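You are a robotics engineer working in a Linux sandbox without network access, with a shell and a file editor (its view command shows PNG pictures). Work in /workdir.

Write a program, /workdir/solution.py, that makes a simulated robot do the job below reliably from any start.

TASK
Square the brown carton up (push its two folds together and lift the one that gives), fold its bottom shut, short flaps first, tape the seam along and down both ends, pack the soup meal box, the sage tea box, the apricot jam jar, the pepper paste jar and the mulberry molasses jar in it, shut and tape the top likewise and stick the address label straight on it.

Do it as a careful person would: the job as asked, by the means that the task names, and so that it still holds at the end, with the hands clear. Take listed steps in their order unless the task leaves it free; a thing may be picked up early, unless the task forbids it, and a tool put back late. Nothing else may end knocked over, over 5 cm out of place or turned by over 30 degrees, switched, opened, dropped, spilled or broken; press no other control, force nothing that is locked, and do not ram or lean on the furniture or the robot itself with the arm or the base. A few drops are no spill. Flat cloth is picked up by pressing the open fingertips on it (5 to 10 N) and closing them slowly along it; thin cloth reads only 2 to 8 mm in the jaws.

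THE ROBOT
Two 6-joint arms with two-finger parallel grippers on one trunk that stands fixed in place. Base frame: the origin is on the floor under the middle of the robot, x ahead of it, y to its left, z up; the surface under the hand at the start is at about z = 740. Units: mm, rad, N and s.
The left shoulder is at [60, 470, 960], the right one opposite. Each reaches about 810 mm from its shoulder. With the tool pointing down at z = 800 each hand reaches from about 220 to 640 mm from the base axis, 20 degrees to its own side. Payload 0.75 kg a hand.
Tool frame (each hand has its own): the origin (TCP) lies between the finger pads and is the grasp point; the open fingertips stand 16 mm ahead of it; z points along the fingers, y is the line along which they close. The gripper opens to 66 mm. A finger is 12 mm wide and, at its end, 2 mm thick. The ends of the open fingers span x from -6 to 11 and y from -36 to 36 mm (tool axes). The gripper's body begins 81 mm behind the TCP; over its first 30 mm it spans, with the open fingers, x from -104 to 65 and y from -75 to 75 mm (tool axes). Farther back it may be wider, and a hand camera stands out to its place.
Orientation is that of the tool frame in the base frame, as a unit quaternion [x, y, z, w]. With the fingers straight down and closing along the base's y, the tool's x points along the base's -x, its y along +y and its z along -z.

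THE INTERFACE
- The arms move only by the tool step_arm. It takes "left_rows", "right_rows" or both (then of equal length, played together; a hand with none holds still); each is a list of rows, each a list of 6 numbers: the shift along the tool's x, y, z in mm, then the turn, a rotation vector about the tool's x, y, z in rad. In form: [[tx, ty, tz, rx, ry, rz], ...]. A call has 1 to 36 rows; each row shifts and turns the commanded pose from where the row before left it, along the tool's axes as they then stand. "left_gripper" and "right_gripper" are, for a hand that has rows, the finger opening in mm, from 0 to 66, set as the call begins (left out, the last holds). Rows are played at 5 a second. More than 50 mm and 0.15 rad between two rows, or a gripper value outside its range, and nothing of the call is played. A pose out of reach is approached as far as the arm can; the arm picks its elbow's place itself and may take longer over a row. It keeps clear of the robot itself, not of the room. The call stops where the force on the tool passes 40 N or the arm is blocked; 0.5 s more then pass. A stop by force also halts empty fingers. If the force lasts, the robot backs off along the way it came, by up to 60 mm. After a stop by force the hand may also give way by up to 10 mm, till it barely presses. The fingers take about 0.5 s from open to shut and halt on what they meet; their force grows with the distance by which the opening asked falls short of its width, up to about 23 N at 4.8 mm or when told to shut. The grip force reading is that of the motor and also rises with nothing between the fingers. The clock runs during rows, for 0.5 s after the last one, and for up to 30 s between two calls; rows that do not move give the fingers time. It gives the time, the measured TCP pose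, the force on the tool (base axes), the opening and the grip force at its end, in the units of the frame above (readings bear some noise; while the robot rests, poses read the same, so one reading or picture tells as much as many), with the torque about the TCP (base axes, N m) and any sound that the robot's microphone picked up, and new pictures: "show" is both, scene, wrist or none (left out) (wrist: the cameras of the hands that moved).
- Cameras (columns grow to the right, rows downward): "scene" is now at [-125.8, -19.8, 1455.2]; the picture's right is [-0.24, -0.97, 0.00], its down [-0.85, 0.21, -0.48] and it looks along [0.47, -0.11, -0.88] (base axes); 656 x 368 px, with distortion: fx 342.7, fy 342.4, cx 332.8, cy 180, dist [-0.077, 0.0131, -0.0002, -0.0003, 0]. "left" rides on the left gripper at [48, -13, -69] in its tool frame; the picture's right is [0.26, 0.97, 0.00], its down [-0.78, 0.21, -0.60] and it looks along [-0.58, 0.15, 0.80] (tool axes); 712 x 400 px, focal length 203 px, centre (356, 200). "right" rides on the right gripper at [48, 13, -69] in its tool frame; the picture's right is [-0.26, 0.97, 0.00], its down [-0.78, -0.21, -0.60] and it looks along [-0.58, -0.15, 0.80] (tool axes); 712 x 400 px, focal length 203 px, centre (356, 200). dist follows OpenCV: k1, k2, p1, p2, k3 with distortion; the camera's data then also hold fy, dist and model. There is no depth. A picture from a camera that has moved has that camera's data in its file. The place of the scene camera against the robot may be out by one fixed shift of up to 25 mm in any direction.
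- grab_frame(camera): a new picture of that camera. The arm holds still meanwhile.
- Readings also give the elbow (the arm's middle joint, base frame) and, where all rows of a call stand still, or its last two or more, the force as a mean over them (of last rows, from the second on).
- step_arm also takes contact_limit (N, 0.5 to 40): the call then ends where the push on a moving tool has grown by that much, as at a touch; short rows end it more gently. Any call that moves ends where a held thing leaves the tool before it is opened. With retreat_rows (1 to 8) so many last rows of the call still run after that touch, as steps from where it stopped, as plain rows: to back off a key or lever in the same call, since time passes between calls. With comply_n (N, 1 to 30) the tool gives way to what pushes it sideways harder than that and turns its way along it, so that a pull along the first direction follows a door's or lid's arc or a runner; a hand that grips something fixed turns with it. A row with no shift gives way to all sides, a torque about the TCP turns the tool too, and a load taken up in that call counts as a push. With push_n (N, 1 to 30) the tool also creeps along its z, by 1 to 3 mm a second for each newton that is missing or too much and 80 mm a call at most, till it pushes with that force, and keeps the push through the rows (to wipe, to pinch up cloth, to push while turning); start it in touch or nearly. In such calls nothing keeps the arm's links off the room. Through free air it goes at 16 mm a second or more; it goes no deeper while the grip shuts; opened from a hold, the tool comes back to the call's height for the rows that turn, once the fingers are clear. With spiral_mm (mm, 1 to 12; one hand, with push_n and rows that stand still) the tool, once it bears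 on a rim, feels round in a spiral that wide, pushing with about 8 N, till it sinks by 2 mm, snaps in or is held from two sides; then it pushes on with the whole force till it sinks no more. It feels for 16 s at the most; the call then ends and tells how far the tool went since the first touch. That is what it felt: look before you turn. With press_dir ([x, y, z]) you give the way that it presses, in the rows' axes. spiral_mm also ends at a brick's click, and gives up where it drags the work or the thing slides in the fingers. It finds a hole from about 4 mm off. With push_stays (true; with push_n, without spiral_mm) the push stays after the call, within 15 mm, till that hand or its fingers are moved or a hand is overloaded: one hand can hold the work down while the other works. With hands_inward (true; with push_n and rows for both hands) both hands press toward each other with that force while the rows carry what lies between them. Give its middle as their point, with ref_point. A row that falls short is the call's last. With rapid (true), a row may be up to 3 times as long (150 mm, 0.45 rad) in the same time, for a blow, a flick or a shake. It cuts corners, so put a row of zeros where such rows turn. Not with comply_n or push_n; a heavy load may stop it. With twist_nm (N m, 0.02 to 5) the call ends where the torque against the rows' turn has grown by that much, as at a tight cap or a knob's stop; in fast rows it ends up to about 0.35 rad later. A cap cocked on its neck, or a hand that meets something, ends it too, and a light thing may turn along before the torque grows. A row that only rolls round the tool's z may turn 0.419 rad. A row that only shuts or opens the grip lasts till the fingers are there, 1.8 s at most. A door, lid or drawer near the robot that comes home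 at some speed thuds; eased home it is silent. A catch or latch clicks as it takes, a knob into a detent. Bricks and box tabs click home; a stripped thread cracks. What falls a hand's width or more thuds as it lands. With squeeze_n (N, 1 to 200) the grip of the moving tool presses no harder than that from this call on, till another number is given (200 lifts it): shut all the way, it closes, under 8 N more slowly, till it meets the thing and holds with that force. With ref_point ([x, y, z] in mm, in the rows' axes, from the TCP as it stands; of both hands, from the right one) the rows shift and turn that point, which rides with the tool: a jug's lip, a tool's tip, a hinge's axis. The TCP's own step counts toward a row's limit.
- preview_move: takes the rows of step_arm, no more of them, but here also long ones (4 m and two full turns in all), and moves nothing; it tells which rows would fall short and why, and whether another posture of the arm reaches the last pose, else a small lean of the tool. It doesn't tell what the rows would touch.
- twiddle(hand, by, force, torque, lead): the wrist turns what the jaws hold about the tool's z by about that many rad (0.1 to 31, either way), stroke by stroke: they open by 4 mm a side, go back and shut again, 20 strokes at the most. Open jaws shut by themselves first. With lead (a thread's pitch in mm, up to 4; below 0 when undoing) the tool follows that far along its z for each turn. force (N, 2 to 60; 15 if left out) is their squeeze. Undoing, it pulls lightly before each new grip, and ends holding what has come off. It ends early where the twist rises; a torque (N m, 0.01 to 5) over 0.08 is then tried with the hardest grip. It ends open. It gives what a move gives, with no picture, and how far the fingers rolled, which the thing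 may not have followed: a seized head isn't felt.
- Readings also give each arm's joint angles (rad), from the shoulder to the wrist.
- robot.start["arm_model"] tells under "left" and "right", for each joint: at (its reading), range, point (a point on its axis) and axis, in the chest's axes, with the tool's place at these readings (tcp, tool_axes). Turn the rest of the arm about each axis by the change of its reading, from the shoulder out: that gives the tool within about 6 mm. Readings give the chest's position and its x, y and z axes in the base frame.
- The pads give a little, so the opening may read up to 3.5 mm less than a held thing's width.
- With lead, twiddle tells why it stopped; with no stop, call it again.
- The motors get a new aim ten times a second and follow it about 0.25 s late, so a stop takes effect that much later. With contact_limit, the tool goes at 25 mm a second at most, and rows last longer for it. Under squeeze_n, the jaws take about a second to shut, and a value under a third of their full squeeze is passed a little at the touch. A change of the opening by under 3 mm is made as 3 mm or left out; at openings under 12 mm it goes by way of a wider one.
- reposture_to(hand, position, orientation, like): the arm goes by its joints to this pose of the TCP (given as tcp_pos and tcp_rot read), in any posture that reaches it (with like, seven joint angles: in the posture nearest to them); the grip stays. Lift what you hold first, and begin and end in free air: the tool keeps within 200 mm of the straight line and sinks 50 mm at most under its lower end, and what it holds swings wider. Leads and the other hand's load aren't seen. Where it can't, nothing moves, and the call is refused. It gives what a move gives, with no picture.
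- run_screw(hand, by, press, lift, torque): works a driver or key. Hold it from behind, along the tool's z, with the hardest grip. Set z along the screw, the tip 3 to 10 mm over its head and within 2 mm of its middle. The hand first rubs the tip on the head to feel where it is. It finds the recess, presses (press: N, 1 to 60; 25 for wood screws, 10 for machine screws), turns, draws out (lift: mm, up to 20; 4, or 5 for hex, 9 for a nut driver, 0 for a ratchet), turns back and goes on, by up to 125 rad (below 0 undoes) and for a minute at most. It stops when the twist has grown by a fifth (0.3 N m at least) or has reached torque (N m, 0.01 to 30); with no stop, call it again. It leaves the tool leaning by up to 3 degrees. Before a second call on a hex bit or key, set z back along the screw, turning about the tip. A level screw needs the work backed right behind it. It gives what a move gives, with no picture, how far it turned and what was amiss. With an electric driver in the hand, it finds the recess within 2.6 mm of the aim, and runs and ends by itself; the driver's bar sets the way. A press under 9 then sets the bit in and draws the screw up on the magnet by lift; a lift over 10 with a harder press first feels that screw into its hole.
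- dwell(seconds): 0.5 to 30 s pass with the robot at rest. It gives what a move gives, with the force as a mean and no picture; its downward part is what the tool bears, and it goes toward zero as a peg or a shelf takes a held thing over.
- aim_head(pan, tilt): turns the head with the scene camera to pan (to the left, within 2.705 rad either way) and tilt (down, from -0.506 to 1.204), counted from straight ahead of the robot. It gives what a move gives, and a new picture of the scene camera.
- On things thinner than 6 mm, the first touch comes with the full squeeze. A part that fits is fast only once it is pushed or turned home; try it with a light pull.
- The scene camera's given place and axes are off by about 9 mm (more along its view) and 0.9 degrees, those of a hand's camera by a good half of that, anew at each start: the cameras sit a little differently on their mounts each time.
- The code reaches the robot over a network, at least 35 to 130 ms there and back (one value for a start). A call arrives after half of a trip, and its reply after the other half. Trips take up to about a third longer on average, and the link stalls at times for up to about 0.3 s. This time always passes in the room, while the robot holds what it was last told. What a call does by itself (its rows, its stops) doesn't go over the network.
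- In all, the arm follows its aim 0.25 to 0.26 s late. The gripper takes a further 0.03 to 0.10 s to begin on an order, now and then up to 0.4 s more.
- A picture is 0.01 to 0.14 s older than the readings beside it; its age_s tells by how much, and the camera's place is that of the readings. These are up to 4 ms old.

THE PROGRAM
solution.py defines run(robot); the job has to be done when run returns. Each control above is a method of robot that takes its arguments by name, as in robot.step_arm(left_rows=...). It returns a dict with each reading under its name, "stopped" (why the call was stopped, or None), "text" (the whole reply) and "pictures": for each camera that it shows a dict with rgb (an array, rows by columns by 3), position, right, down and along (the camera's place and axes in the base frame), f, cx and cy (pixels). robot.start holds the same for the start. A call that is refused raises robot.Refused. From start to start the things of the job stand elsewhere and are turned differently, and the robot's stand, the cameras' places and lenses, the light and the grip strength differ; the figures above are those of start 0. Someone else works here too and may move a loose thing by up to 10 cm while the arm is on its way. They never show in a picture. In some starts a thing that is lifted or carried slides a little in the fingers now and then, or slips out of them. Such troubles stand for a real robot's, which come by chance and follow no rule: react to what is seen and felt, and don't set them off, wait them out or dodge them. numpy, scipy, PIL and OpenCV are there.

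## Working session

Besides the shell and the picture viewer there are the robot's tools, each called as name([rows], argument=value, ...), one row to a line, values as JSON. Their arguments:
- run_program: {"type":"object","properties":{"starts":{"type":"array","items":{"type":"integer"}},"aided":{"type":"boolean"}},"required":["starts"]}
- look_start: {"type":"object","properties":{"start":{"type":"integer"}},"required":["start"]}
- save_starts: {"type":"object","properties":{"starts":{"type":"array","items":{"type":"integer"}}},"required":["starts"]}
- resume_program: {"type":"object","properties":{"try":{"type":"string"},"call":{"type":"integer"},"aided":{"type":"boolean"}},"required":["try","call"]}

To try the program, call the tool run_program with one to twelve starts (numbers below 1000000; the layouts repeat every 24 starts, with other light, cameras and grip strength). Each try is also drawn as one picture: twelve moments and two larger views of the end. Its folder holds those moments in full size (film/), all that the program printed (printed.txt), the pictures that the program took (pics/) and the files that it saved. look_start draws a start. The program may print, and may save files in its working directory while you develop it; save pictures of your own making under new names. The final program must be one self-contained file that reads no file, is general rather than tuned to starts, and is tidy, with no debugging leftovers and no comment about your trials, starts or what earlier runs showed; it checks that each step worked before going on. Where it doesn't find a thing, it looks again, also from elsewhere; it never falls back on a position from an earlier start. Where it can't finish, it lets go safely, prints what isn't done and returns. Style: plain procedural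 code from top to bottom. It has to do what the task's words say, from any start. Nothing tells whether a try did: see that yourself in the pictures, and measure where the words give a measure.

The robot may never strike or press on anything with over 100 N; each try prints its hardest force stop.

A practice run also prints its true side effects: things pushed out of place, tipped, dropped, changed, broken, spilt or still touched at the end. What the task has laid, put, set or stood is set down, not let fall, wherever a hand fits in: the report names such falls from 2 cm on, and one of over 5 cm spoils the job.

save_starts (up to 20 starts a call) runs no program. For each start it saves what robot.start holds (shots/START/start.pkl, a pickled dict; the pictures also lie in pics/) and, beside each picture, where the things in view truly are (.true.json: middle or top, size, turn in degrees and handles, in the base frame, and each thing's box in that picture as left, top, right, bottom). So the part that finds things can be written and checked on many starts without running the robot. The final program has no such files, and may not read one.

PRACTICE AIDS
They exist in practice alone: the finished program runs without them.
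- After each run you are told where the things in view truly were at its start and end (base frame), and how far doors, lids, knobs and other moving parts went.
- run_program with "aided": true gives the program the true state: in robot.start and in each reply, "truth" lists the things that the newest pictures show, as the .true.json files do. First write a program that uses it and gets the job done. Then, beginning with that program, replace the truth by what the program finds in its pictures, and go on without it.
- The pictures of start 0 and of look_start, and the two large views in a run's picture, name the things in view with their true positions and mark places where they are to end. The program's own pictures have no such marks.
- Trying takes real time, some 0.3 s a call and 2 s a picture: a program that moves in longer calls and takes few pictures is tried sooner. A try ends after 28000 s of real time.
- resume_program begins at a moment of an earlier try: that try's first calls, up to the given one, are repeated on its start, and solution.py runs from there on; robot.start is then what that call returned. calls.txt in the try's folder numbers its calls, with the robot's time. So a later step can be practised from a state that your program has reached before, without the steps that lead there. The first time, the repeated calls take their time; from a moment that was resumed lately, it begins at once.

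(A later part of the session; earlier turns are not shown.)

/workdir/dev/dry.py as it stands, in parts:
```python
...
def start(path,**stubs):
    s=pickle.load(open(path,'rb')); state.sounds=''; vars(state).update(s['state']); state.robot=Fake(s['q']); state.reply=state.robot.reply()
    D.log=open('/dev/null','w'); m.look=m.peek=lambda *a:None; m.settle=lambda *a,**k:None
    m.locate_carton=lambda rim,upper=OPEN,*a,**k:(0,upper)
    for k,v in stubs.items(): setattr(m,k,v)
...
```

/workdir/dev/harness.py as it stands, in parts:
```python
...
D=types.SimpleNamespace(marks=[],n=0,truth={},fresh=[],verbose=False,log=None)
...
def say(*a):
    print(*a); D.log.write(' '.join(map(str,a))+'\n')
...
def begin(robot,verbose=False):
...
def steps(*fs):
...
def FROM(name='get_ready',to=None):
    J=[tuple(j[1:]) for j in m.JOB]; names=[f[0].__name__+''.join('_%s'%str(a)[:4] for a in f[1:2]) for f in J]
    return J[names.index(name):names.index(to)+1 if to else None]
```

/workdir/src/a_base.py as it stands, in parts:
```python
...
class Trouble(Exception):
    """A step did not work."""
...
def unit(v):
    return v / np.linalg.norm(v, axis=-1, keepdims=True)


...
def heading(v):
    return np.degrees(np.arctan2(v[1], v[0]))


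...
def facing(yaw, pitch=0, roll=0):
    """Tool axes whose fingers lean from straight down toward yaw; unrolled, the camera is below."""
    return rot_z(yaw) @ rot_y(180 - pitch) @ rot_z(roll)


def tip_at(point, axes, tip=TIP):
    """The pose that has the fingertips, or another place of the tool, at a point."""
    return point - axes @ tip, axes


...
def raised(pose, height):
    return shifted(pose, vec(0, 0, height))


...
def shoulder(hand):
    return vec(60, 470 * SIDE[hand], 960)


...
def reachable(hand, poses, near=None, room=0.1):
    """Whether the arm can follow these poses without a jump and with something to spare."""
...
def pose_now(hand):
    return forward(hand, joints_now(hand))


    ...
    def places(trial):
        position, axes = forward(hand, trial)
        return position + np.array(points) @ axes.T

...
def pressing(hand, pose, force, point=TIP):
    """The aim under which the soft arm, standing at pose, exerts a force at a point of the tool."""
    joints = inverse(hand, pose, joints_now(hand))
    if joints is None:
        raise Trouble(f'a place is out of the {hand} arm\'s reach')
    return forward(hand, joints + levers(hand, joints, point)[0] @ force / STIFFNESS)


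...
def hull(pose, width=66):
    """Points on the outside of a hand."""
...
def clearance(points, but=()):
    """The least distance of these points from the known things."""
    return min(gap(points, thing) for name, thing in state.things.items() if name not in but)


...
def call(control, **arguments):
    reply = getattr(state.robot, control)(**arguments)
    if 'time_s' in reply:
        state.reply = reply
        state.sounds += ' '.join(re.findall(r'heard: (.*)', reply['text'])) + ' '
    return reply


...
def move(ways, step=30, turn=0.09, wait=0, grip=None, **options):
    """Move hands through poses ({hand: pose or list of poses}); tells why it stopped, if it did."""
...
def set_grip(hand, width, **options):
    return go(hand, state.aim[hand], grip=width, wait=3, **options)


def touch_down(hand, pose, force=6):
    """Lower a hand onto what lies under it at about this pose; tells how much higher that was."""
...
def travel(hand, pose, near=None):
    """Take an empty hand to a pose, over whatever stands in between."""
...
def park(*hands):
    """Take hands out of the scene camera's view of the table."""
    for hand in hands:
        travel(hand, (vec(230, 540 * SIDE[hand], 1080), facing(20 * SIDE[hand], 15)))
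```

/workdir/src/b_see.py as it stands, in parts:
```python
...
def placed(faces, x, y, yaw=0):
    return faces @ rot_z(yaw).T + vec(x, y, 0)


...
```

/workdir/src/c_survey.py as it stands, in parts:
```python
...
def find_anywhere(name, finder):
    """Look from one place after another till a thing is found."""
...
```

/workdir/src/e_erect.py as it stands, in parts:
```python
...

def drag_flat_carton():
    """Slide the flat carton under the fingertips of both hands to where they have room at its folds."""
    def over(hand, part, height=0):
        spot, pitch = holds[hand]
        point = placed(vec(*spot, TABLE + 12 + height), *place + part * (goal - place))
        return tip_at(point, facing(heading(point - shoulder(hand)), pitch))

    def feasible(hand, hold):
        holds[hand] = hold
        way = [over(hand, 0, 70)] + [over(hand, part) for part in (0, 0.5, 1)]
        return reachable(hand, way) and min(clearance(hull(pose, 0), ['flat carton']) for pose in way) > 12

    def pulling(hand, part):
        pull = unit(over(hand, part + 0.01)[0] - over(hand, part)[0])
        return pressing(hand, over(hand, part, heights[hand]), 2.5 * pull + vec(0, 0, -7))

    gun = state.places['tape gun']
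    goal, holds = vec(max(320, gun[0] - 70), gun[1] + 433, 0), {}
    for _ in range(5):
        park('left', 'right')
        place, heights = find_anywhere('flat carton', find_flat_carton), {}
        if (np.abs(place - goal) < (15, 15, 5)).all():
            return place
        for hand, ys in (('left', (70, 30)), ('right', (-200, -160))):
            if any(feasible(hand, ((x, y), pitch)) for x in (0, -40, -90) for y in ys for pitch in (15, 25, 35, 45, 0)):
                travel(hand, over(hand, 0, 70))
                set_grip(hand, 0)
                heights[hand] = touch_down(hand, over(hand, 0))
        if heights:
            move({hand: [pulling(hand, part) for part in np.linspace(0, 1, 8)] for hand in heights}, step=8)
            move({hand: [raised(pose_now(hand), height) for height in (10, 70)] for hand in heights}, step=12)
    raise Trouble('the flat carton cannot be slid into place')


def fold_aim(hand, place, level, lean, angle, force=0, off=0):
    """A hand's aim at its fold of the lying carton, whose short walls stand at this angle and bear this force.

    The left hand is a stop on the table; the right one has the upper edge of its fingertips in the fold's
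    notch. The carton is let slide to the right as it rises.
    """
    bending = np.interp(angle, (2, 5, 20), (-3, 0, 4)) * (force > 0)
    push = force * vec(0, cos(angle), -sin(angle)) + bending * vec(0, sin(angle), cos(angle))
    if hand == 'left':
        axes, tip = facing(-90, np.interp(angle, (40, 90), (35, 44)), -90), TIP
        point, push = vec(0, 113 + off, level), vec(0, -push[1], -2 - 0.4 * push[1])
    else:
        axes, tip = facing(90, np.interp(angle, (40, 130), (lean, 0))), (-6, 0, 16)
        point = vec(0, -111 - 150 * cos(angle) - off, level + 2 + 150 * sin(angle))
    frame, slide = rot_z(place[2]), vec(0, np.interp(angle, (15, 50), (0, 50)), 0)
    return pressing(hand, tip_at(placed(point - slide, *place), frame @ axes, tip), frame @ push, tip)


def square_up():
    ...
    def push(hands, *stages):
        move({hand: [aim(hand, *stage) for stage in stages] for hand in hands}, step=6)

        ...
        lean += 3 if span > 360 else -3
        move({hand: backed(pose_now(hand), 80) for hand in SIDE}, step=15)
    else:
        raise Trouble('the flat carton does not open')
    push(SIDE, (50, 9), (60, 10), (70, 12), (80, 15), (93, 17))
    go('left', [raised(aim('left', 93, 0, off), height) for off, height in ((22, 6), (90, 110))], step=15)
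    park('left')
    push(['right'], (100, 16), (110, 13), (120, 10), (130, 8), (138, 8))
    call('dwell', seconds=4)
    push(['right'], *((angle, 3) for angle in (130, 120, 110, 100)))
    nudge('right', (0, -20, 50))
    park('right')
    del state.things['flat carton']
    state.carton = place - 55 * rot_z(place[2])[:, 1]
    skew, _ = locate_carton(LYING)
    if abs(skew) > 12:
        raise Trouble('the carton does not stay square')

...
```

resume_program(try="126_start1", call=165, aided=true)

```text
start 1: the program ran to its end; ended at 306 s after 13 calls; force stops 0; side effects: pc carton left bottom is still touched; pc carton right bottom is still touched; picture: runs/129_start1/film.png
truly, at the start (base frame, mm): brown carton middle [395.0, -125.0, 742.0], turned -90.0 degrees; soup meal box middle [389.0, 46.0, 754.0], turned 100.0 degrees; brown carton inside top [350.0, -125.0, 818.0], turned -90.0 degrees; sage tea box middle [405.0, 160.0, 753.0], turned -90.0 degrees; apricot jam jar middle [375.0, 254.0, 770.0], turned 74.0 degrees; pepper paste jar middle [564.0, -27.0, 770.0], turned -94.0 degrees; mulberry molasses jar middle [284.0, 251.0, 770.0], turned -175.0 degrees; address label middle [520.0, 85.0, 815.0], turned -90.0 degrees; brown carton left wall middle [395.0, -90.0, 748.0], turned to 2.0 degrees (shut 90.0, open 0.0); brown carton left bottom flap middle [310.0, -90.0, 748.0], turned to 0.0 degrees (shut 90.0, open 0.0); brown carton left top flap middle [480.0, -90.0, 748.0], turned to 0.0 degrees (shut 90.0, open 0.0); brown carton front bottom flap middle [306.0, -125.0, 742.0], turned to 0.0 degrees (shut 90.0, open 0.0); brown carton front top flap middle [484.0, -125.0, 742.0], turned to 0.0 degrees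 (shut 90.0, open 0.0); brown carton back wall middle [395.0, -275.0, 751.0], turned to 178.0 degrees (shut 90.0, open 0.0); brown carton back bottom flap middle [306.0, -275.0, 751.0], turned to 0.0 degrees (shut 90.0, open 0.0); brown carton back top flap middle [484.0, -275.0, 751.0], turned to 0.0 degrees (shut 90.0, open 0.0)
truly, at the end (base frame, mm): brown carton middle [268.0, -174.0, 866.0], turned -90.0 degrees; soup meal box middle [586.0, 432.0, 754.0], turned 90.0 degrees; brown carton inside top [345.0, -174.0, 911.0], turned -90.0 degrees; sage tea box middle [487.0, 434.0, 753.0], turned -90.0 degrees; apricot jam jar middle [375.0, 254.0, 770.0], turned 74.0 degrees; pepper paste jar middle [387.0, 435.0, 770.0], turned -124.0 degrees; mulberry molasses jar middle [284.0, 251.0, 770.0], turned -175.0 degrees; address label middle [520.0, 85.0, 815.0], turned -90.0 degrees; brown carton left bottom flap middle [344.0, -102.0, 903.0], turned to 105.0 degrees (shut 90.0, open 0.0); brown carton right bottom flap middle [347.0, -251.0, 906.0], turned to 100.7 degrees (shut 90.0, open 0.0); brown carton front bottom flap middle [267.0, -174.0, 955.0], turned to -1.5 degrees (shut 90.0, open 0.0); brown carton left wall middle [345.0, -65.0, 866.0], turned to 87.5 degrees (shut 90.0, open 0.0); brown carton right wall middle [345.0, -289.0, 866.0], turned to 87.5 degrees (shut 90.0, open 0.0); brown carton front top flap middle [272.0, -174.0, 778.0], turned to 4.5 degrees (shut 90.0, open 0.0); brown carton back bottom flap middle [425.0, -180.0, 955.0], turned to -5.2 degrees (shut 90.0, open 0.0); brown carton back wall middle [422.0, -180.0, 866.0], turned to 92.5 degrees (shut 90.0, open 0.0)
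truly, parts that move: brown carton left wall turns from 90 (shut) to 0 (open) degrees: 2 at the start, 2 to 87.5 on the way, 87.5 at the end; brown carton left bottom flap turns from 90 (shut) to 0 (open) degrees: 0 at the start, 0 to 105 on the way, 105 at the end; brown carton left top flap turns from 90 (shut) to 0 (open) degrees: 0 at the start, 0 to 0 on the way, 0 at the end; brown carton front bottom flap turns from 90 (shut) to 0 (open) degrees: 0 at the start, -2.7 to 0.6 on the way, -1.5 at the end; brown carton front top flap turns from 90 (shut) to 0 (open) degrees: 0 at the start, 0 to 4.6 on the way, 4.5 at the end; brown carton back wall turns from 90 (shut) to 0 (open) degrees: 178 at the start, 92.5 to 178 on the way, 92.5 at the end; brown carton back bottom flap turns from 90 (shut) to 0 (open) degrees: 0 at the start, -5.2 to 0 on the way, -5.2 at the end; brown carton back top flap turns from 90 (shut) to 0 (open) degrees: 0 at the start, 0 to 0 on the way, 0 at the end
[array([276., -73., 979.]), array([ 266., -278.,  984.])] [array([-2., 10.,  1.]), array([ 0., -5.,  4.])] leftB20.9 rightB23.2 frontB0.3 leftW83.7 rightW83.7 backB-2.4 backW96.3
[array([274., -92., 967.]), array([ 267., -259.,  971.])] [array([-3., 10.,  4.]), array([ 1., -4.,  4.])] leftB44.1 frontB-2.7 rightB44.8 leftW83.8 backB-2.8 backW96.2
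[array([268., -93., 935.]), array([ 264., -254.,  939.])] [array([-0., -1.,  6.]), array([ 1., -0.,  6.])] leftB83.6 frontB-1.5 rightB79.2 leftW87.4 backB-5.2 backW92.6
[array([263., -86., 923.]), array([ 264., -263.,  924.])] [array([ 0., -4.,  6.]), array([1., 1., 6.])] leftB104.9 rightB100.7 frontB-1.5 leftW87.5 backB-5.2 backW92.5
```

```bash
cd /workdir && cat tmp/d5.py; cat dev/dry.py; ./lg 126_start3 clear_goods | head -14
```

```text
import sys; sys.path.insert(0,'/workdir/dev')
from dry import *
import itertools
for x,y,yaw,gx,gy in itertools.product((395,470),(-235,-100),(-30,30),(414,514),(-606,-456)):
    seq=[vec(x-75*sin(yaw),y+75*cos(yaw),yaw),vec(max(320,gx-70),gy+433,0)]
    start('/workdir/runs/118_start4/st/0092.pkl' if 0 else sorted(glob.glob('/workdir/runs/118_start4/st/*.pkl'))[3],find_anywhere=lambda *a:seq.pop(0),touch_down=lambda h,p:(go(h,p),0)[1],print=lambda *a:None)
    state.places['tape gun']=vec(gx,gy,10); note_place('tape gun',state.places['tape gun']); del state.things['flat carton']
    note_place('label',(max(560,x+190),y+250,0)); del state.things['leaflet']
    print(x,y,yaw,gx,gy,end=' '); run(drag_flat_carton)
"""development only: runs motion code on an ideal robot from a checkpoint, to catch reach errors"""
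from harness import *
import harness
class Fake:
    class Refused(Exception): pass
    def __init__(s,q): s.q={'left':q[:6].copy(),'right':q[6:].copy()}; s.w={'left':66,'right':66}; s.n=0; s.worst={}
    def reply(s):
        r=dict(time_s=0,stopped=None,text='')
        for h in SIDE:
            p,R=forward(h,s.q[h]); r.update({h+'_joint angles':np.insert(s.q[h],2,0),h+'_tcp_pos':p,h+'_tcp_rot':Rotation.from_matrix(R).as_quat(),h+'_gripper_width':s.w[h],h+'_ft_force':np.zeros(3)})
        return r
    def see(s,h):
        who=[x.name for x in traceback.extract_stack() if '/src/' in x.filename][0]
        q=s.q[h]+state.errors[h][:6]; P=forward(h,q); k=(who,h); w=s.worst.setdefault(k,[0,9,999,''])
        w[:2]=max(w[0],np.linalg.norm(P[0]-HAND*P[1][:,2]-shoulder(h))),min(w[1],joint_room(s.q[h]))
        H=hull(P,s.w[h])
        for n,t in [*state.things.items(),('table',block((500,0),0,(900,900),TABLE))]:
            d=np.maximum(beside(H,t),H[:,2]-t.top)
            if n not in ('carton',*getattr(D,'but',())) and d.min()<w[2]: w[2:]=d.min(),'%s@%s'%(n[:5],H[d.argmin()].round().astype(int))
    def step_arm(s,**k):
        s.n+=1
        for h in SIDE:
            if h+'_gripper' in k: s.w[h]=max(k[h+'_gripper'],s.held.get(h,0)) if hasattr(s,'held') else k[h+'_gripper']
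            p,R=state.order[h]
            for r in k.get(h+'_rows',[]):
                assert np.linalg.norm(r[:3])<=50 and np.linalg.norm(r[3:])<=0.15,('row too long',r)
                p,R=p+R@r[:3],R@matrix_of(r[3:]); q=inverse(h,(p,R),s.q[h])
                if q is None: print('order out of reach',h,p); continue
                s.q[h]=q; s.see(h)
        return s.reply()
    def reposture_to(s,hand,like,**k): s.n+=1; s.q[hand]=np.delete(like,2); s.see(hand); return s.reply()
    def __getattr__(s,n):
        if n=='held': raise AttributeError
        return lambda **k:s.reply()
def start(path,**stubs):
    s=pickle.load(open(path,'rb')); state.sounds=''; vars(state).update(s['state']); state.robot=Fake(s['q']); state.reply=state.robot.reply()
    D.log=open('/dev/null','w'); m.look=m.peek=lambda *a:None; m.settle=lambda *a,**k:None
    m.locate_carton=lambda rim,upper=OPEN,*a,**k:(0,upper)
    for k,v in stubs.items(): setattr(m,k,v)
def run(*fs):
    for f in fs:
        f,*a=f if isinstance(f,tuple) else (f,)
        try: f(*a)
        except Exception as e: print('FAILED',f.__name__,repr(e),[(x.name,x.lineno) for x in traceback.extract_tb(e.__traceback__)][1:]); break
    print(state.robot.n,'calls',' | '.join('%s %s reach %.0f room %.2f clear %.0f %s'%(*k,*w) for k,w in state.robot.worst.items())); state.robot.worst={}
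== clear_goods: call 97
#103 touch_down r[365 -363 790] F[1 0 2] w0 lag [-2 1 1]
#104 touch_down r[365 -364 780] F[2 -1 3] w0 lag [-1 1 0]
#105 touch_down r[366 -364 769] F[2 0 0] w0 STOP 6 touch [0 0 0]
#106 drag_flat_carton r[309 -352 769] F[4 1 -3] w0 lag [0 1 4]
#107 drag_flat_carton r[308 -350 844] F[-1 0 -5] w0 lag [-1 2 5]
#113 touch_down r[331 -358 789] F[1 0 2] w0 lag [0 1 -1]
#114 touch_down r[331 -358 779] F[1 0 3] w0 lag [0 1 -1]
#115 touch_down r[330 -358 768] F[0 0 0] w0 STOP 6 touch [0 0 0]
#116 drag_flat_carton r[315 -353 768] F[-5 -4 6] w0 lag [3 -1 2]
#117 drag_flat_carton r[317 -353 841] F[0 -1 -4] w0 lag [2 0 3]
#123 touch_down r[324 -355 791] F[1 2 2] w0 lag [-1 1 2]
#124 touch_down r[323 -356 780] F[1 1 1] w0 lag [-2 0 0]
#125 touch_down r[323 -357 768] F[0 -2 0] w0 STOP 6 touch [0 0 0]
```

```bash
cd /workdir && ls runs/126_start3/st; cat > tmp/d7.py <<'E'
import sys; sys.path.insert(0,'/workdir/dev')
from dry import *
start('/workdir/runs/126_start3/st/0097.pkl')
print({k:v.round() for k,v in state.places.items()}); print({k:(t.middle.round(),t.half,t.top) for k,t in state.things.items()})
gun=state.places['tape gun']; goal=vec(max(320, gun[0] - 70), gun[1] + 433, 0); place=state.places['flat carton']; hand='left'
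def over(spot,pitch, part, height=0):
    point = placed(vec(*spot, TABLE + 12 + height), *place + part * (goal - place))
    return tip_at(point, facing(heading(point - shoulder(hand)), pitch))
for spot in ((0,70),(-40,70),(-90,70),(-90,30)):
  for pitch in (15,25,35,45,55):
    way=[over(spot,pitch,0,70)]+[over(spot,pitch,p) for p in (0,.5,1)]
    print(spot,pitch,[int(reachable(hand,[w])) for w in way],reachable(hand,way),[min((round(gap(hull(w,0),t)),n[:5]) for n,t in state.things.items() if n!='flat carton') for w in way])
E
python3 tmp/d7.py
```

```text
0003.pkl
0048.pkl
0049.pkl
0097.pkl
0147.pkl
{'flat carton': array([ 470., -189.,  -30.]), 'tape gun': array([ 379., -584.,   11.]), 'label': array([586.,  81.,  30.]), 'apricot jam jar': array([580., 396.,  90.]), 'pepper paste jar': array([380., 396.,  90.]), 'mulberry molasses jar': array([311., 267.,  -0.]), 'sage tea box': array([480., 396.,  90.]), 'soup meal box': array([476., 238.,  59.])}
{'stand': (array([100.,   0.,   0.]), array([100., 700.]), 835), 'leaflet': (array([ 822., -278.,    0.]), array([ 70., 165.]), 970), 'flat carton': (array([ 433., -254.,    0.]), array([128., 187.]), 754), 'tape gun': (array([ 464., -550.,    0.]), array([155.,  63.]), 798), 'label': (array([599.,  89.,   0.]), array([72., 60.]), 816), 'apricot jam jar': (array([580., 396.,   0.]), array([26., 26.]), 801), 'pepper paste jar': (array([380., 396.,   0.]), array([26., 26.]), 801), 'mulberry molasses jar': (array([311., 267.,   0.]), array([26., 26.]), 801), 'sage tea box': (array([480., 396.,   0.]), array([25., 40.]), 766), 'soup meal box': (array([476., 238.,   0.]), array([26. , 42.5]), 768)}
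(0, 70) 15 [0, 0, 0, 1] False [(90, 'label'), (50, 'label'), (110, 'label'), (32, 'stand')]
(0, 70) 25 [0, 0, 1, 1] False [(85, 'label'), (51, 'label'), (111, 'label'), (22, 'stand')]
(0, 70) 35 [0, 0, 1, 1] False [(73, 'label'), (49, 'label'), (97, 'stand'), (14, 'stand')]
(0, 70) 45 [0, 0, 1, 0] False [(59, 'label'), (50, 'label'), (70, 'stand'), (8, 'stand')]
(0, 70) 55 [1, 0, 0, 0] False [(55, 'label'), (52, 'label'), (57, 'stand'), (3, 'stand')]
(-40, 70) 15 [0, 0, 0, 1] False [(94, 'label'), (65, 'label'), (83, 'stand'), (5, 'stand')]
(-40, 70) 25 [0, 0, 1, 1] False [(85, 'label'), (66, 'label'), (73, 'stand'), (-4, 'stand')]
(-40, 70) 35 [1, 0, 1, 1] False [(73, 'label'), (68, 'label'), (65, 'stand'), (-16, 'stand')]
(-40, 70) 45 [1, 1, 1, 0] True [(72, 'label'), (69, 'label'), (51, 'stand'), (-21, 'stand')]
(-40, 70) 55 [1, 0, 0, 0] True [(72, 'label'), (70, 'label'), (31, 'stand'), (-29, 'stand')]
(-90, 70) 15 [0, 0, 1, 1] False [(94, 'label'), (89, 'label'), (35, 'stand'), (-15, 'stand')]
(-90, 70) 25 [1, 1, 1, 1] True [(92, 'label'), (90, 'label'), (27, 'stand'), (-27, 'stand')]
(-90, 70) 35 [1, 1, 1, 1] True [(93, 'label'), (91, 'label'), (19, 'stand'), (-36, 'stand')]
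(-90, 70) 45 [1, 1, 0, 0] True [(92, 'label'), (78, 'stand'), (13, 'stand'), (-44, 'stand')]
(-90, 70) 55 [0, 0, 0, 0] False [(83, 'stand'), (65, 'stand'), (8, 'stand'), (-45, 'stand')]
(-90, 30) 15 [0, 0, 1, 1] False [(115, 'stand'), (115, 'stand'), (29, 'stand'), (-15, 'stand')]
(-90, 30) 25 [1, 0, 1, 1] False [(105, 'stand'), (105, 'stand'), (22, 'stand'), (-27, 'stand')]
(-90, 30) 35 [1, 1, 1, 1] True [(97, 'stand'), (93, 'stand'), (11, 'stand'), (-34, 'stand')]
(-90, 30) 45 [1, 1, 1, 0] True [(89, 'stand'), (70, 'stand'), (5, 'stand'), (-41, 'stand')]
(-90, 30) 55 [0, 0, 0, 0] False [(78, 'stand'), (54, 'stand'), (1, 'stand'), (-45, 'stand')]
```

```bash
cd /workdir && python3 - <<'E'
p='src/e_erect.py'; s=open(p).read()
a=s.index('def drag_flat_carton'); b=s.index('def fold_aim')
s=s[:a]+'''def drag_flat_carton():
    """Slide the flat carton under the fingertips of both hands to where they have room at its folds."""
    def over(hand, hold, part, height=0):
        point = placed(vec(*hold[:2], TABLE + 12 + height), *place + part * (goal - place))
        return tip_at(point, facing(heading(point - shoulder(hand)), hold[2]))

    def hold_for(hand, ys, share):
        for hold in itertools.product((0, -40, -90, 40), ys, (15, 25, 35, 45, 0)):
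            way = [over(hand, hold, 0, 70)] + [over(hand, hold, part) for part in (0, share / 2, share)]
            if reachable(hand, way) and min(clearance(hull(pose, 0), ['flat carton']) for pose in way) > 12:
                return hold
        return None

    def pulling(hand, part):
        pull = unit(over(hand, holds[hand], part + 0.01)[0] - over(hand, holds[hand], part)[0])
        return pressing(hand, over(hand, holds[hand], part, heights[hand]), 2.5 * pull + vec(0, 0, -7))

    gun = state.places['tape gun']
    goal, both = vec(max(320, gun[0] - 70), gun[1] + 433, 0), {'left': (70, 30), 'right': (-200, -160)}
    for _ in range(6):
        park('left', 'right')
        place, heights = find_anywhere('flat carton', find_flat_carton), {}
        if (np.abs(place - goal) < (15, 15, 5)).all():
            return place
        for share, spots in ((1, both), (0.5, both), (0.5, {'right': (-74,)}), (0.5, {'left': (-74,)})):
            holds = {hand: hold_for(hand, ys, share) for hand, ys in spots.items()}
            if all(holds.values()):
                break
        else:
            break
        for hand, hold in holds.items():
            travel(hand, over(hand, hold, 0, 70))
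            set_grip(hand, 0)
            heights[hand] = touch_down(hand, over(hand, hold, 0))
        move({hand: [pulling(hand, part) for part in np.linspace(0, share, 8)] for hand in holds}, step=8)
        move({hand: [raised(pose_now(hand), height) for height in (10, 70)] for hand in holds}, step=12)
    raise Trouble('the flat carton cannot be slid into place')


'''+s[b:]
s=s.replace("call('dwell', seconds=4)\n    push(['right'], *((angle, 3)","call('dwell', seconds=20)\n    push(['right'], *((angle, 3)")
open(p,'w').write(s)
E
cat > solution.py <<'E'
import sys; sys.path.insert(0,'/workdir/dev')
from harness import *
def run(robot):
    begin(robot); steps(*FROM()); say(*D.marks)
E
timeout 500 python3 tmp/d5.py | cut -c1-200 | head -40
```

```text
395 -235 -30 414 -606 12 calls drag_flat_carton left reach 561 room 0.13 clear -10 table@[ 450 -104  730] | drag_flat_carton right reach 344 room 0.57 clear 6 table@[ 320 -350  746]
395 -235 -30 414 -456 12 calls drag_flat_carton left reach 561 room 0.13 clear -11 table@[458 -97 729] | drag_flat_carton right reach 344 room 0.59 clear 8 table@[ 323 -347  748]
395 -235 -30 514 -606 12 calls drag_flat_carton left reach 561 room 0.13 clear -11 table@[ 455 -100  729] | drag_flat_carton right reach 353 room 0.59 clear 8 table@[ 327 -353  748]
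395 -235 -30 514 -456 12 calls drag_flat_carton left reach 561 room 0.13 clear -11 table@[470 -89 729] | drag_flat_carton right reach 412 room 0.59 clear 9 table@[ 326 -347  749]
395 -235 30 414 -606 12 calls drag_flat_carton left reach 589 room 0.12 clear 0 table@[329 -92 740] | drag_flat_carton right reach 372 room 0.57 clear 3 table@[ 440 -347  743]
395 -235 30 414 -456 12 calls drag_flat_carton left reach 586 room 0.13 clear -2 table@[323 -93 738] | drag_flat_carton right reach 365 room 0.70 clear 4 table@[ 422 -310  744]
395 -235 30 514 -606 12 calls drag_flat_carton left reach 569 room 0.15 clear -2 table@[328 -93 738] | drag_flat_carton right reach 372 room 0.70 clear 4 table@[ 445 -352  744]
395 -235 30 514 -456 12 calls drag_flat_carton left reach 586 room 0.13 clear -1 table@[328 -92 739] | drag_flat_carton right reach 374 room 0.70 clear 4 table@[ 444 -343  744]
395 -100 -30 414 -606 12 calls drag_flat_carton left reach 589 room 0.11 clear 2 table@[450  27 742] | drag_flat_carton right reach 344 room 0.58 clear 4 table@[ 322 -221  744]
395 -100 -30 414 -456 12 calls drag_flat_carton left reach 554 room 0.28 clear -1 table@[452  32 739] | drag_flat_carton right reach 344 room 0.70 clear 4 table@[ 322 -221  744]
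395 -100 -30 514 -606 12 calls drag_flat_carton left reach 569 room 0.15 clear -0 table@[453  29 740] | drag_flat_carton right reach 352 room 0.70 clear 5 table@[ 324 -220  745]
395 -100 -30 514 -456 12 calls drag_flat_carton left reach 554 room 0.28 clear -1 table@[457  37 739] | drag_flat_carton right reach 412 room 0.69 clear 7 table@[ 327 -218  747]
395 -100 30 414 -606 12 calls drag_flat_carton left reach 590 room 0.12 clear 6 table@[316  32 746] | drag_flat_carton right reach 429 room 0.57 clear 2 table@[ 445 -220  742]
395 -100 30 414 -456 12 calls drag_flat_carton left reach 469 room 0.54 clear 2 table@[321  42 742] | drag_flat_carton right reach 429 room 0.64 clear 1 table@[ 443 -217  741]
395 -100 30 514 -606 12 calls drag_flat_carton left reach 569 room 0.15 clear 3 table@[323  38 743] | drag_flat_carton right reach 429 room 0.64 clear 2 table@[ 447 -221  742]
395 -100 30 514 -456 12 calls drag_flat_carton left reach 524 room 0.39 clear 4 table@[323  40 744] | drag_flat_carton right reach 429 room 0.64 clear 2 table@[ 447 -221  742]
470 -235 -30 414 -606 12 calls drag_flat_carton left reach 569 room 0.10 clear -10 table@[489 -86 730] | drag_flat_carton right reach 344 room 0.69 clear 4 table@[ 391 -349  744]
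470 -235 -30 414 -456 12 calls drag_flat_carton left reach 569 room 0.10 clear -11 table@[495 -81 729] | drag_flat_carton right reach 356 room 0.70 clear 5 table@[ 413 -311  745]
470 -235 -30 514 -606 12 calls drag_flat_carton left reach 569 room 0.10 clear -10 table@[489 -86 730] | drag_flat_carton right reach 353 room 0.70 clear 6 table@[ 397 -350  746]
470 -235 -30 514 -456 12 calls drag_flat_carton left reach 569 room 0.10 clear -11 table@[500 -76 729] | drag_flat_carton right reach 412 room 0.69 clear 7 table@[ 398 -344  747]
470 -235 30 414 -606 12 calls drag_flat_carton left reach 584 room 0.11 clear -5 table@[ 381 -102  735] | drag_flat_carton right reach 442 room 0.57 clear 1 table@[ 515 -344  741]
470 -235 30 414 -456 12 calls drag_flat_carton left reach 584 room 0.11 clear -5 table@[393 -95 735] | drag_flat_carton right reach 434 room 0.63 clear 2 table@[ 496 -309  742]
470 -235 30 514 -606 12 calls drag_flat_carton left reach 569 room 0.15 clear -4 table@[403 -91 736] | drag_flat_carton right reach 442 room 0.61 clear 1 table@[ 517 -350  741]
470 -235 30 514 -456 12 calls drag_flat_carton left reach 584 room 0.11 clear -4 table@[399 -91 736] | drag_flat_carton right reach 434 room 0.63 clear 3 table@[ 497 -307  743]
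470 -100 -30 414 -606 13 calls drag_flat_carton left reach 570 room 0.19 clear -3 table@[523  25 737] | drag_flat_carton right reach 389 room 0.58 clear 3 table@[ 396 -220  743]
470 -100 -30 414 -456 12 calls drag_flat_carton left reach 570 room 0.19 clear -5 table@[526  30 735] | drag_flat_carton right reach 389 room 0.70 clear 2 table@[ 394 -219  742]
470 -100 -30 514 -606 12 calls drag_flat_carton left reach 569 room 0.15 clear -4 table@[523  25 736] | drag_flat_carton right reach 389 room 0.70 clear 4 table@[ 398 -221  744]
470 -100 -30 514 -456 12 calls drag_flat_carton left reach 570 room 0.19 clear -5 table@[527  32 735] | drag_flat_carton right reach 412 room 0.69 clear 5 table@[ 400 -220  745]
470 -100 30 414 -606 13 calls drag_flat_carton left reach 590 room 0.12 clear 4 table@[384  29 744] | drag_flat_carton right reach 492 room 0.48 clear 0 table@[ 519 -219  740]
470 -100 30 414 -456 12 calls drag_flat_carton left reach 510 room 0.43 clear -0 table@[384  36 740] | drag_flat_carton right reach 492 room 0.48 clear 0 table@[ 517 -214  740]
470 -100 30 514 -606 12 calls drag_flat_carton left reach 569 room 0.15 clear 2 table@[389  33 742] | drag_flat_carton right reach 492 room 0.49 clear 1 table@[ 521 -221  741]
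470 -100 30 514 -456 12 calls drag_flat_carton left reach 524 room 0.39 clear 3 table@[398  42 743] | drag_flat_carton right reach 492 room 0.48 clear -0 table@[ 515 -211  740]
```

```bash
cd /workdir && cat src/g_tape.py src/h_pack.py
```

```text
# ---------------------------------------------------------------- taping

# The gun's frame lies in the middle of its handle: x points to its head, z along the roller's axle.
ROLLER = vec(232, -33.5, 0)
GUN_WEIGHT = 2.9


def gun_arc(place):
    """Poses that raise the lying gun's handle till the gun, turning between the fingers, hangs on its head."""
    return [(placed(vec(8 + 235 * (1 - cos(angle)), 0, TABLE + 28 + 235 * sin(angle)), *place),
             facing(place[2], 15 + 20 * angle / 90)) for angle in range(0, 96, 5)]


def take_gun():
    for _ in range(5):
        was = state.places['tape gun']
        travel('right', backed(gun_arc(was)[0], 130))
        set_grip('right', 66)
        place = find_gun(look('right'))
        if place is None:
            park('right')
            place = next((place for place in map(find_gun, views_from_elsewhere()) if place is not None), was)
        note_place('tape gun', place)
        if np.linalg.norm(place[:2] - was[:2]) > 20:
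            continue
        arc = gun_arc(place)
        go('right', backed(arc[0], 40), step=20)
        settle('right')
        go('right', arc[0], step=8)
        set_grip('right', 0)
        if 17 < opening('right') < 28:
            state.load['right'] = GUN_WEIGHT, (0, 0, 0)
            go('right', arc[1:], step=15)
            nudge('right', (0, 0, 150), step=20)
            del state.things['tape gun']
            return
        set_grip('right', 66)
        go('right', backed(arc[0], 130))
    raise Trouble('the tape gun cannot be picked up')


def measure_gun():
    """Note how the gun sits between the fingers: the middle of its handle and its axes, in the tool."""
    def seat(x, z, pitch, lean):
        return vec(x, 0, z), rot_y(pitch - 90) @ rot_z(lean)

    def model(figures):
        middle, axes = seat(*figures)
        return [(view, position + (middle + faces @ axes.T) @ tool.T, colour) for faces, colour in parts]

    parts = ((prism(circle(55, -24), 48) + vec(126, 24.5, 0), TAPE), (prism(circle(36, -26), 2) + vec(126, 24.5, 0), RED),
             (prism(oblong((-50, 60), (-10.5, 10.5), -14), 28), RED))
    go('right', (vec(380, -480, 1200), facing(0, 16)), step=25, turn=0.06)
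    view, (position, tool) = look('right'), pose_now('right')
    figures, share = max((fit(model, (-10, 0, pitch, 0), (2.5, 6, 6, 2), (14, 7, 4, 3)) for pitch in (10, 17, 24)),
                         key=lambda result: result[1])
    if share < 0.25:
        raise Trouble('the tape gun is not in the hand as it should be')
    state.gun = seat(*figures[:3], 0)
    state.load['right'] = GUN_WEIGHT, state.gun[0] + state.gun[1] @ vec(115, 10, 0)


def gun_aim(rim, along, height, lean, across=0, give=0, force=(0, 0)):
    """The right hand's aim that has the roller at a place by the seam, pushing to the right and up with a force.

    along counts from the carton's middle to the right, and the handle leans that way. Under load the gun
    leans by up to 8 degrees more or less than the hand: that is give.
    """
    frame, (middle, axes) = rot_z(state.carton[2]), state.gun
    turned = rot_x(-give)
    roller = turned @ (middle + axes @ ROLLER)
    tool = frame @ rot_x(lean) @ rot_y(90) @ (turned @ axes).T
    pose = tip_at(placed(vec(across, -along, rim + height), *state.carton), tool, roller)
    return pressing('right', pose, frame @ vec(0, -force[0], force[1]), roller)


def hold_pose(rim, angle=90, off=6, radius=30):
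    """The left hand's pose with its fingertips on the near flap."""
    return flap_aim('left', rim, NEAR, angle, radius, facing(-38, 50), off, shift=(0, 45, 0), tip=(0, 20, 16))


def hold_shut(rim, angle):
    """Press the near flap down from this angle with the left hand, which also keeps the carton in place."""
    travel('left', backed(hold_pose(rim, angle, 25), 70))
    set_grip('left', 40)
    go('left', hold_pose(rim, angle, 25), step=15)
    hold = hold_pose(rim)
    go('left', [pressing('left', hold_pose(rim, a), vec(0, 0, -2)) for a in np.linspace(angle, 90, 5)]
       + [pressing('left', hold, vec(0, 0, -18))], step=5)
    return hold


def lift_off(hold):
    go('left', [raised(hold, 10), backed(raised(hold, 25), 70)], step=15)
    park('left')


def lead_gun(rim, hold, *stages, step=6):
    """Move the gun while the left hand, at hold, presses the carton down and bears the push on its ends."""
    pushes = [stage[5][0] if len(stage) > 5 else 0 for stage in stages]
    state.sounds = ''
    stop = move({'right': [gun_aim(rim, *stage) for stage in stages],
                 'left': [pressing('left', hold, rot_z(state.carton[2]) @ vec(0, 0.7 * push, -18)) for push in pushes]},
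                step=step, turn=0.04)
    if stop:
        raise Trouble('the tape gun has run into something')
    return state.sounds


def tape_seam(rim, angle):
    """Roll the tape up the left end, along the seam and down the right end, and cut it there."""
    _, angles = locate_carton(rim, vec(angle, 88, angle, 88))
    hold = hold_shut(rim, angles[NEAR])
    locate_carton(rim, vec(90, 90, angle, 90))
    lead_gun(rim, hold, (150, 110, 30, 25), (-100, 100, 35, 25), (-150, 70, 35, 10), (-150, 0, 22, 6), (-142, -42, 11, 4), step=22)
    lead_gun(rim, hold, (-125, -42, 8, 4, 6, (5.5, 0)))
    lead_gun(rim, hold, (-125, -4, 12, 5, 6, (5.5, 0)))
    lead_gun(rim, hold, (-134, 4, 16, 6, 2), (-134, 35, 22, 12), (-130, 76, 26, 24), (-98, 76, 26, 24),
             *((-98, 14 + 76 * cos(a), 26, 82 - 76 * sin(a)) for a in (52, 65, 78, 90)))
    lead_gun(rim, hold, (-98, 15, 26, 4, 5, (0, -7)))
    lead_gun(rim, hold, (0, 15, 26, 3, 6, (1.5, -7)), (104, 15, 44, 3, 6, (1.5, -7)))
    middle = hold_pose(rim, radius=90, off=9)
    go('left', [raised(hold, 12), raised(middle, 12), middle], step=8)
    hold, depth = middle, -50 if rim == BOTTOM_RIM else -45
    lead_gun(rim, hold, (104, 15, 44, 3, 6, (0, -7)))
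    lead_gun(rim, hold, (108, 20, 48, 0, 2), (142, 14, 55), (140, -15, 55))
    lead_gun(rim, hold, (125, -15, 55, -2, -6, (-5.5, 0)))
    lead_gun(rim, hold, (125, -35, 55, -4, -6, (-7, 0)), (125, depth, 55, -4, -6, (-7, 0)))
    for lean in (47, 42, 38, 34, 30, 26):
        if lead_gun(rim, hold, (125, depth, lean, -4, -6, (-6, 0))).strip().endswith('snap'):
            break
    lead_gun(rim, hold, (150, depth, lean, 0, -3), (200, 80, 25), step=15)
    lift_off(hold)


def put_gun_back():
    """Stand the gun on its head where it lay and lower its handle."""
    place = state.places['tape gun']
    arc = gun_arc(place)[::-1]
    go('right', [raised(arc[0], 130), raised(arc[0], 30)], step=25, turn=0.06)
    go('right', arc, step=12)
    state.load['right'] = NO_LOAD
    set_grip('right', 66)
    go('right', backed(arc[-1], 120))
    note_place('tape gun', place)
    park('right')


def end_view(hand, rim):
    """A picture of the end wall on a hand's side."""
    s = SIDE[hand]
    target = placed(vec(0, 113 * s, rim - 30), *state.carton)
    poses = [looking(hand, target + vec(x, y * s, z), target, vec(0, -s, 1))
             for z in (110, 150, 200) for y in (150, 120) for x in (-30, -70)]
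    travel(hand, next((pose for pose in poses if reachable(hand, [pose]) and clearance(hull(pose)) > 15), poses[-1]))
    set_grip(hand, 66)
    view = look(hand)
    park(hand)
    return view


def is_taped(rim):
    """Whether the cameras see tape all along the seam and down both ends."""
    def covers(view, line):
        spots = placed(np.array([line + vec(x, 0, 0) for x in (-10, 0, 10)]), *state.carton)
        note('      taped', shows(colours(view, project(view, spots)), TAPE).any(0).mean())
        return shows(colours(view, project(view, spots)), TAPE).any(0).mean() > 0.85

    locate_carton(rim, SHUT)
    return covers(look(), np.linspace((0, -100, rim + 4), (0, 100, rim + 4), 41)) and all(
        covers(end_view(hand, rim), np.linspace((0, 114 * s, rim - 6), (0, 114 * s, rim - 30), 13)) for hand, s in SIDE.items())


def tape(rim):
    for angle in (52, 90, 90):
        take_gun()
        measure_gun()
        tape_seam(rim, angle)
        put_gun_back()
        if is_taped(rim):
            return
    raise Trouble('the tape does not stick')


# ---------------------------------------------------------------- packing

FLOOR = TABLE + 7
# Where each of the goods goes down into the carton, where it is set down, and the yaw of the hand.
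STOWAGE = {'soup meal box': ((0, -45), (0, -64, FLOOR), -90), 'sage tea box': ((0, -45), (0, -64, FLOOR + 28), -90),
           'apricot jam jar': ((0, 55), (0, 80, FLOOR), 90), 'pepper paste jar': ((28, 20), (40, 23, FLOOR), 0),
           'mulberry molasses jar': ((-29, 20), (-30, 22, FLOOR), 180)}


def push_carton(hand, y, flaps):
    """Slide the carton along the table with two fingertips on its end wall."""
    s, start = SIDE[hand], state.carton

    def aim(part, off=0, force=0):
        place = start + part * (vec(start[0], y, 0) - start)
        pose = tip_at(placed(vec(0, s * (113 + off), TABLE + 55), *place), facing(place[2] - 90 * s, 70))
        return pressing(hand, pose, vec(0, -s * force, 0))

    travel(hand, raised(aim(0, 95), 40))
    set_grip(hand, 66)
    go(hand, [aim(0, 60), aim(0, 10)], step=15)
    go(hand, [aim(part, 0, 2) for part in np.linspace(0, 1, 6)], step=8)
    go(hand, [aim(1, 60), raised(aim(1, 95), 40)], step=15)
    state.carton = vec(start[0], y, 0)
    note_carton(TOP_RIM + 40, 70)
    park(hand)
    locate_carton(TOP_RIM, flaps, loose=10)


def stow(name, pitch):
    """Carry what the left hand holds into the carton; tells if it stayed in the fingers till it was over the carton."""
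    def held(x, y, floor):
        return holding_pose(name, *placed(vec(x, y, floor), *state.carton), state.carton[2] + yaw, pitch)

    entry, (x, y, floor), yaw = STOWAGE[name]
    if not carry('left', name, held(entry[0], entry[1] + 15, TOP_RIM)):
        return False
    go('left', held(*entry, TOP_RIM + 8), step=15)
    settle('left')
    if is_holding('left', name) and not go('left', [held(*entry, floor + 18), held(x, y, floor + 16)], step=8):
        go('left', held(x, y, floor - 3), step=4, contact_limit=8); peek()
    state.load['left'] = NO_LOAD
    set_grip('left', 62)
    go('left', [raised(state.aim['left'], 40), held(entry[0], entry[1] + 15, TOP_RIM + 50)], step=15)
    return True


def is_packed(name):
    """Whether the top of one of the goods shows at its place in the carton."""
    x, y, floor = STOWAGE[name][1]
    _, rgb = plan(look(), floor + GOODS[name][2], placed(vec(x, y, 0), *state.carton)[:2], (20, 20))
    return np.any([shows(rgb, colour) for colour in ([GOLD] if name in JARS else [CREAM, WHITE, SAGE])], 0).mean() > 0.2


def pack(name):
    """Put one of the goods into the open carton."""
    for _ in range(5):
        pitch = pick_up('left', name, [packing_pitch(name)])
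        if pitch is None:
            shift_any(hemmed_in(name))
            continue
        stowed = stow(name, pitch)
        state.load['left'] = NO_LOAD
        park('left')
        locate_carton(TOP_RIM, SPREAD, loose=10)
        if stowed and is_packed(name):
            del state.things[name]
            return
        find_again(name)
    raise Trouble(f'the {name} cannot be packed')
```

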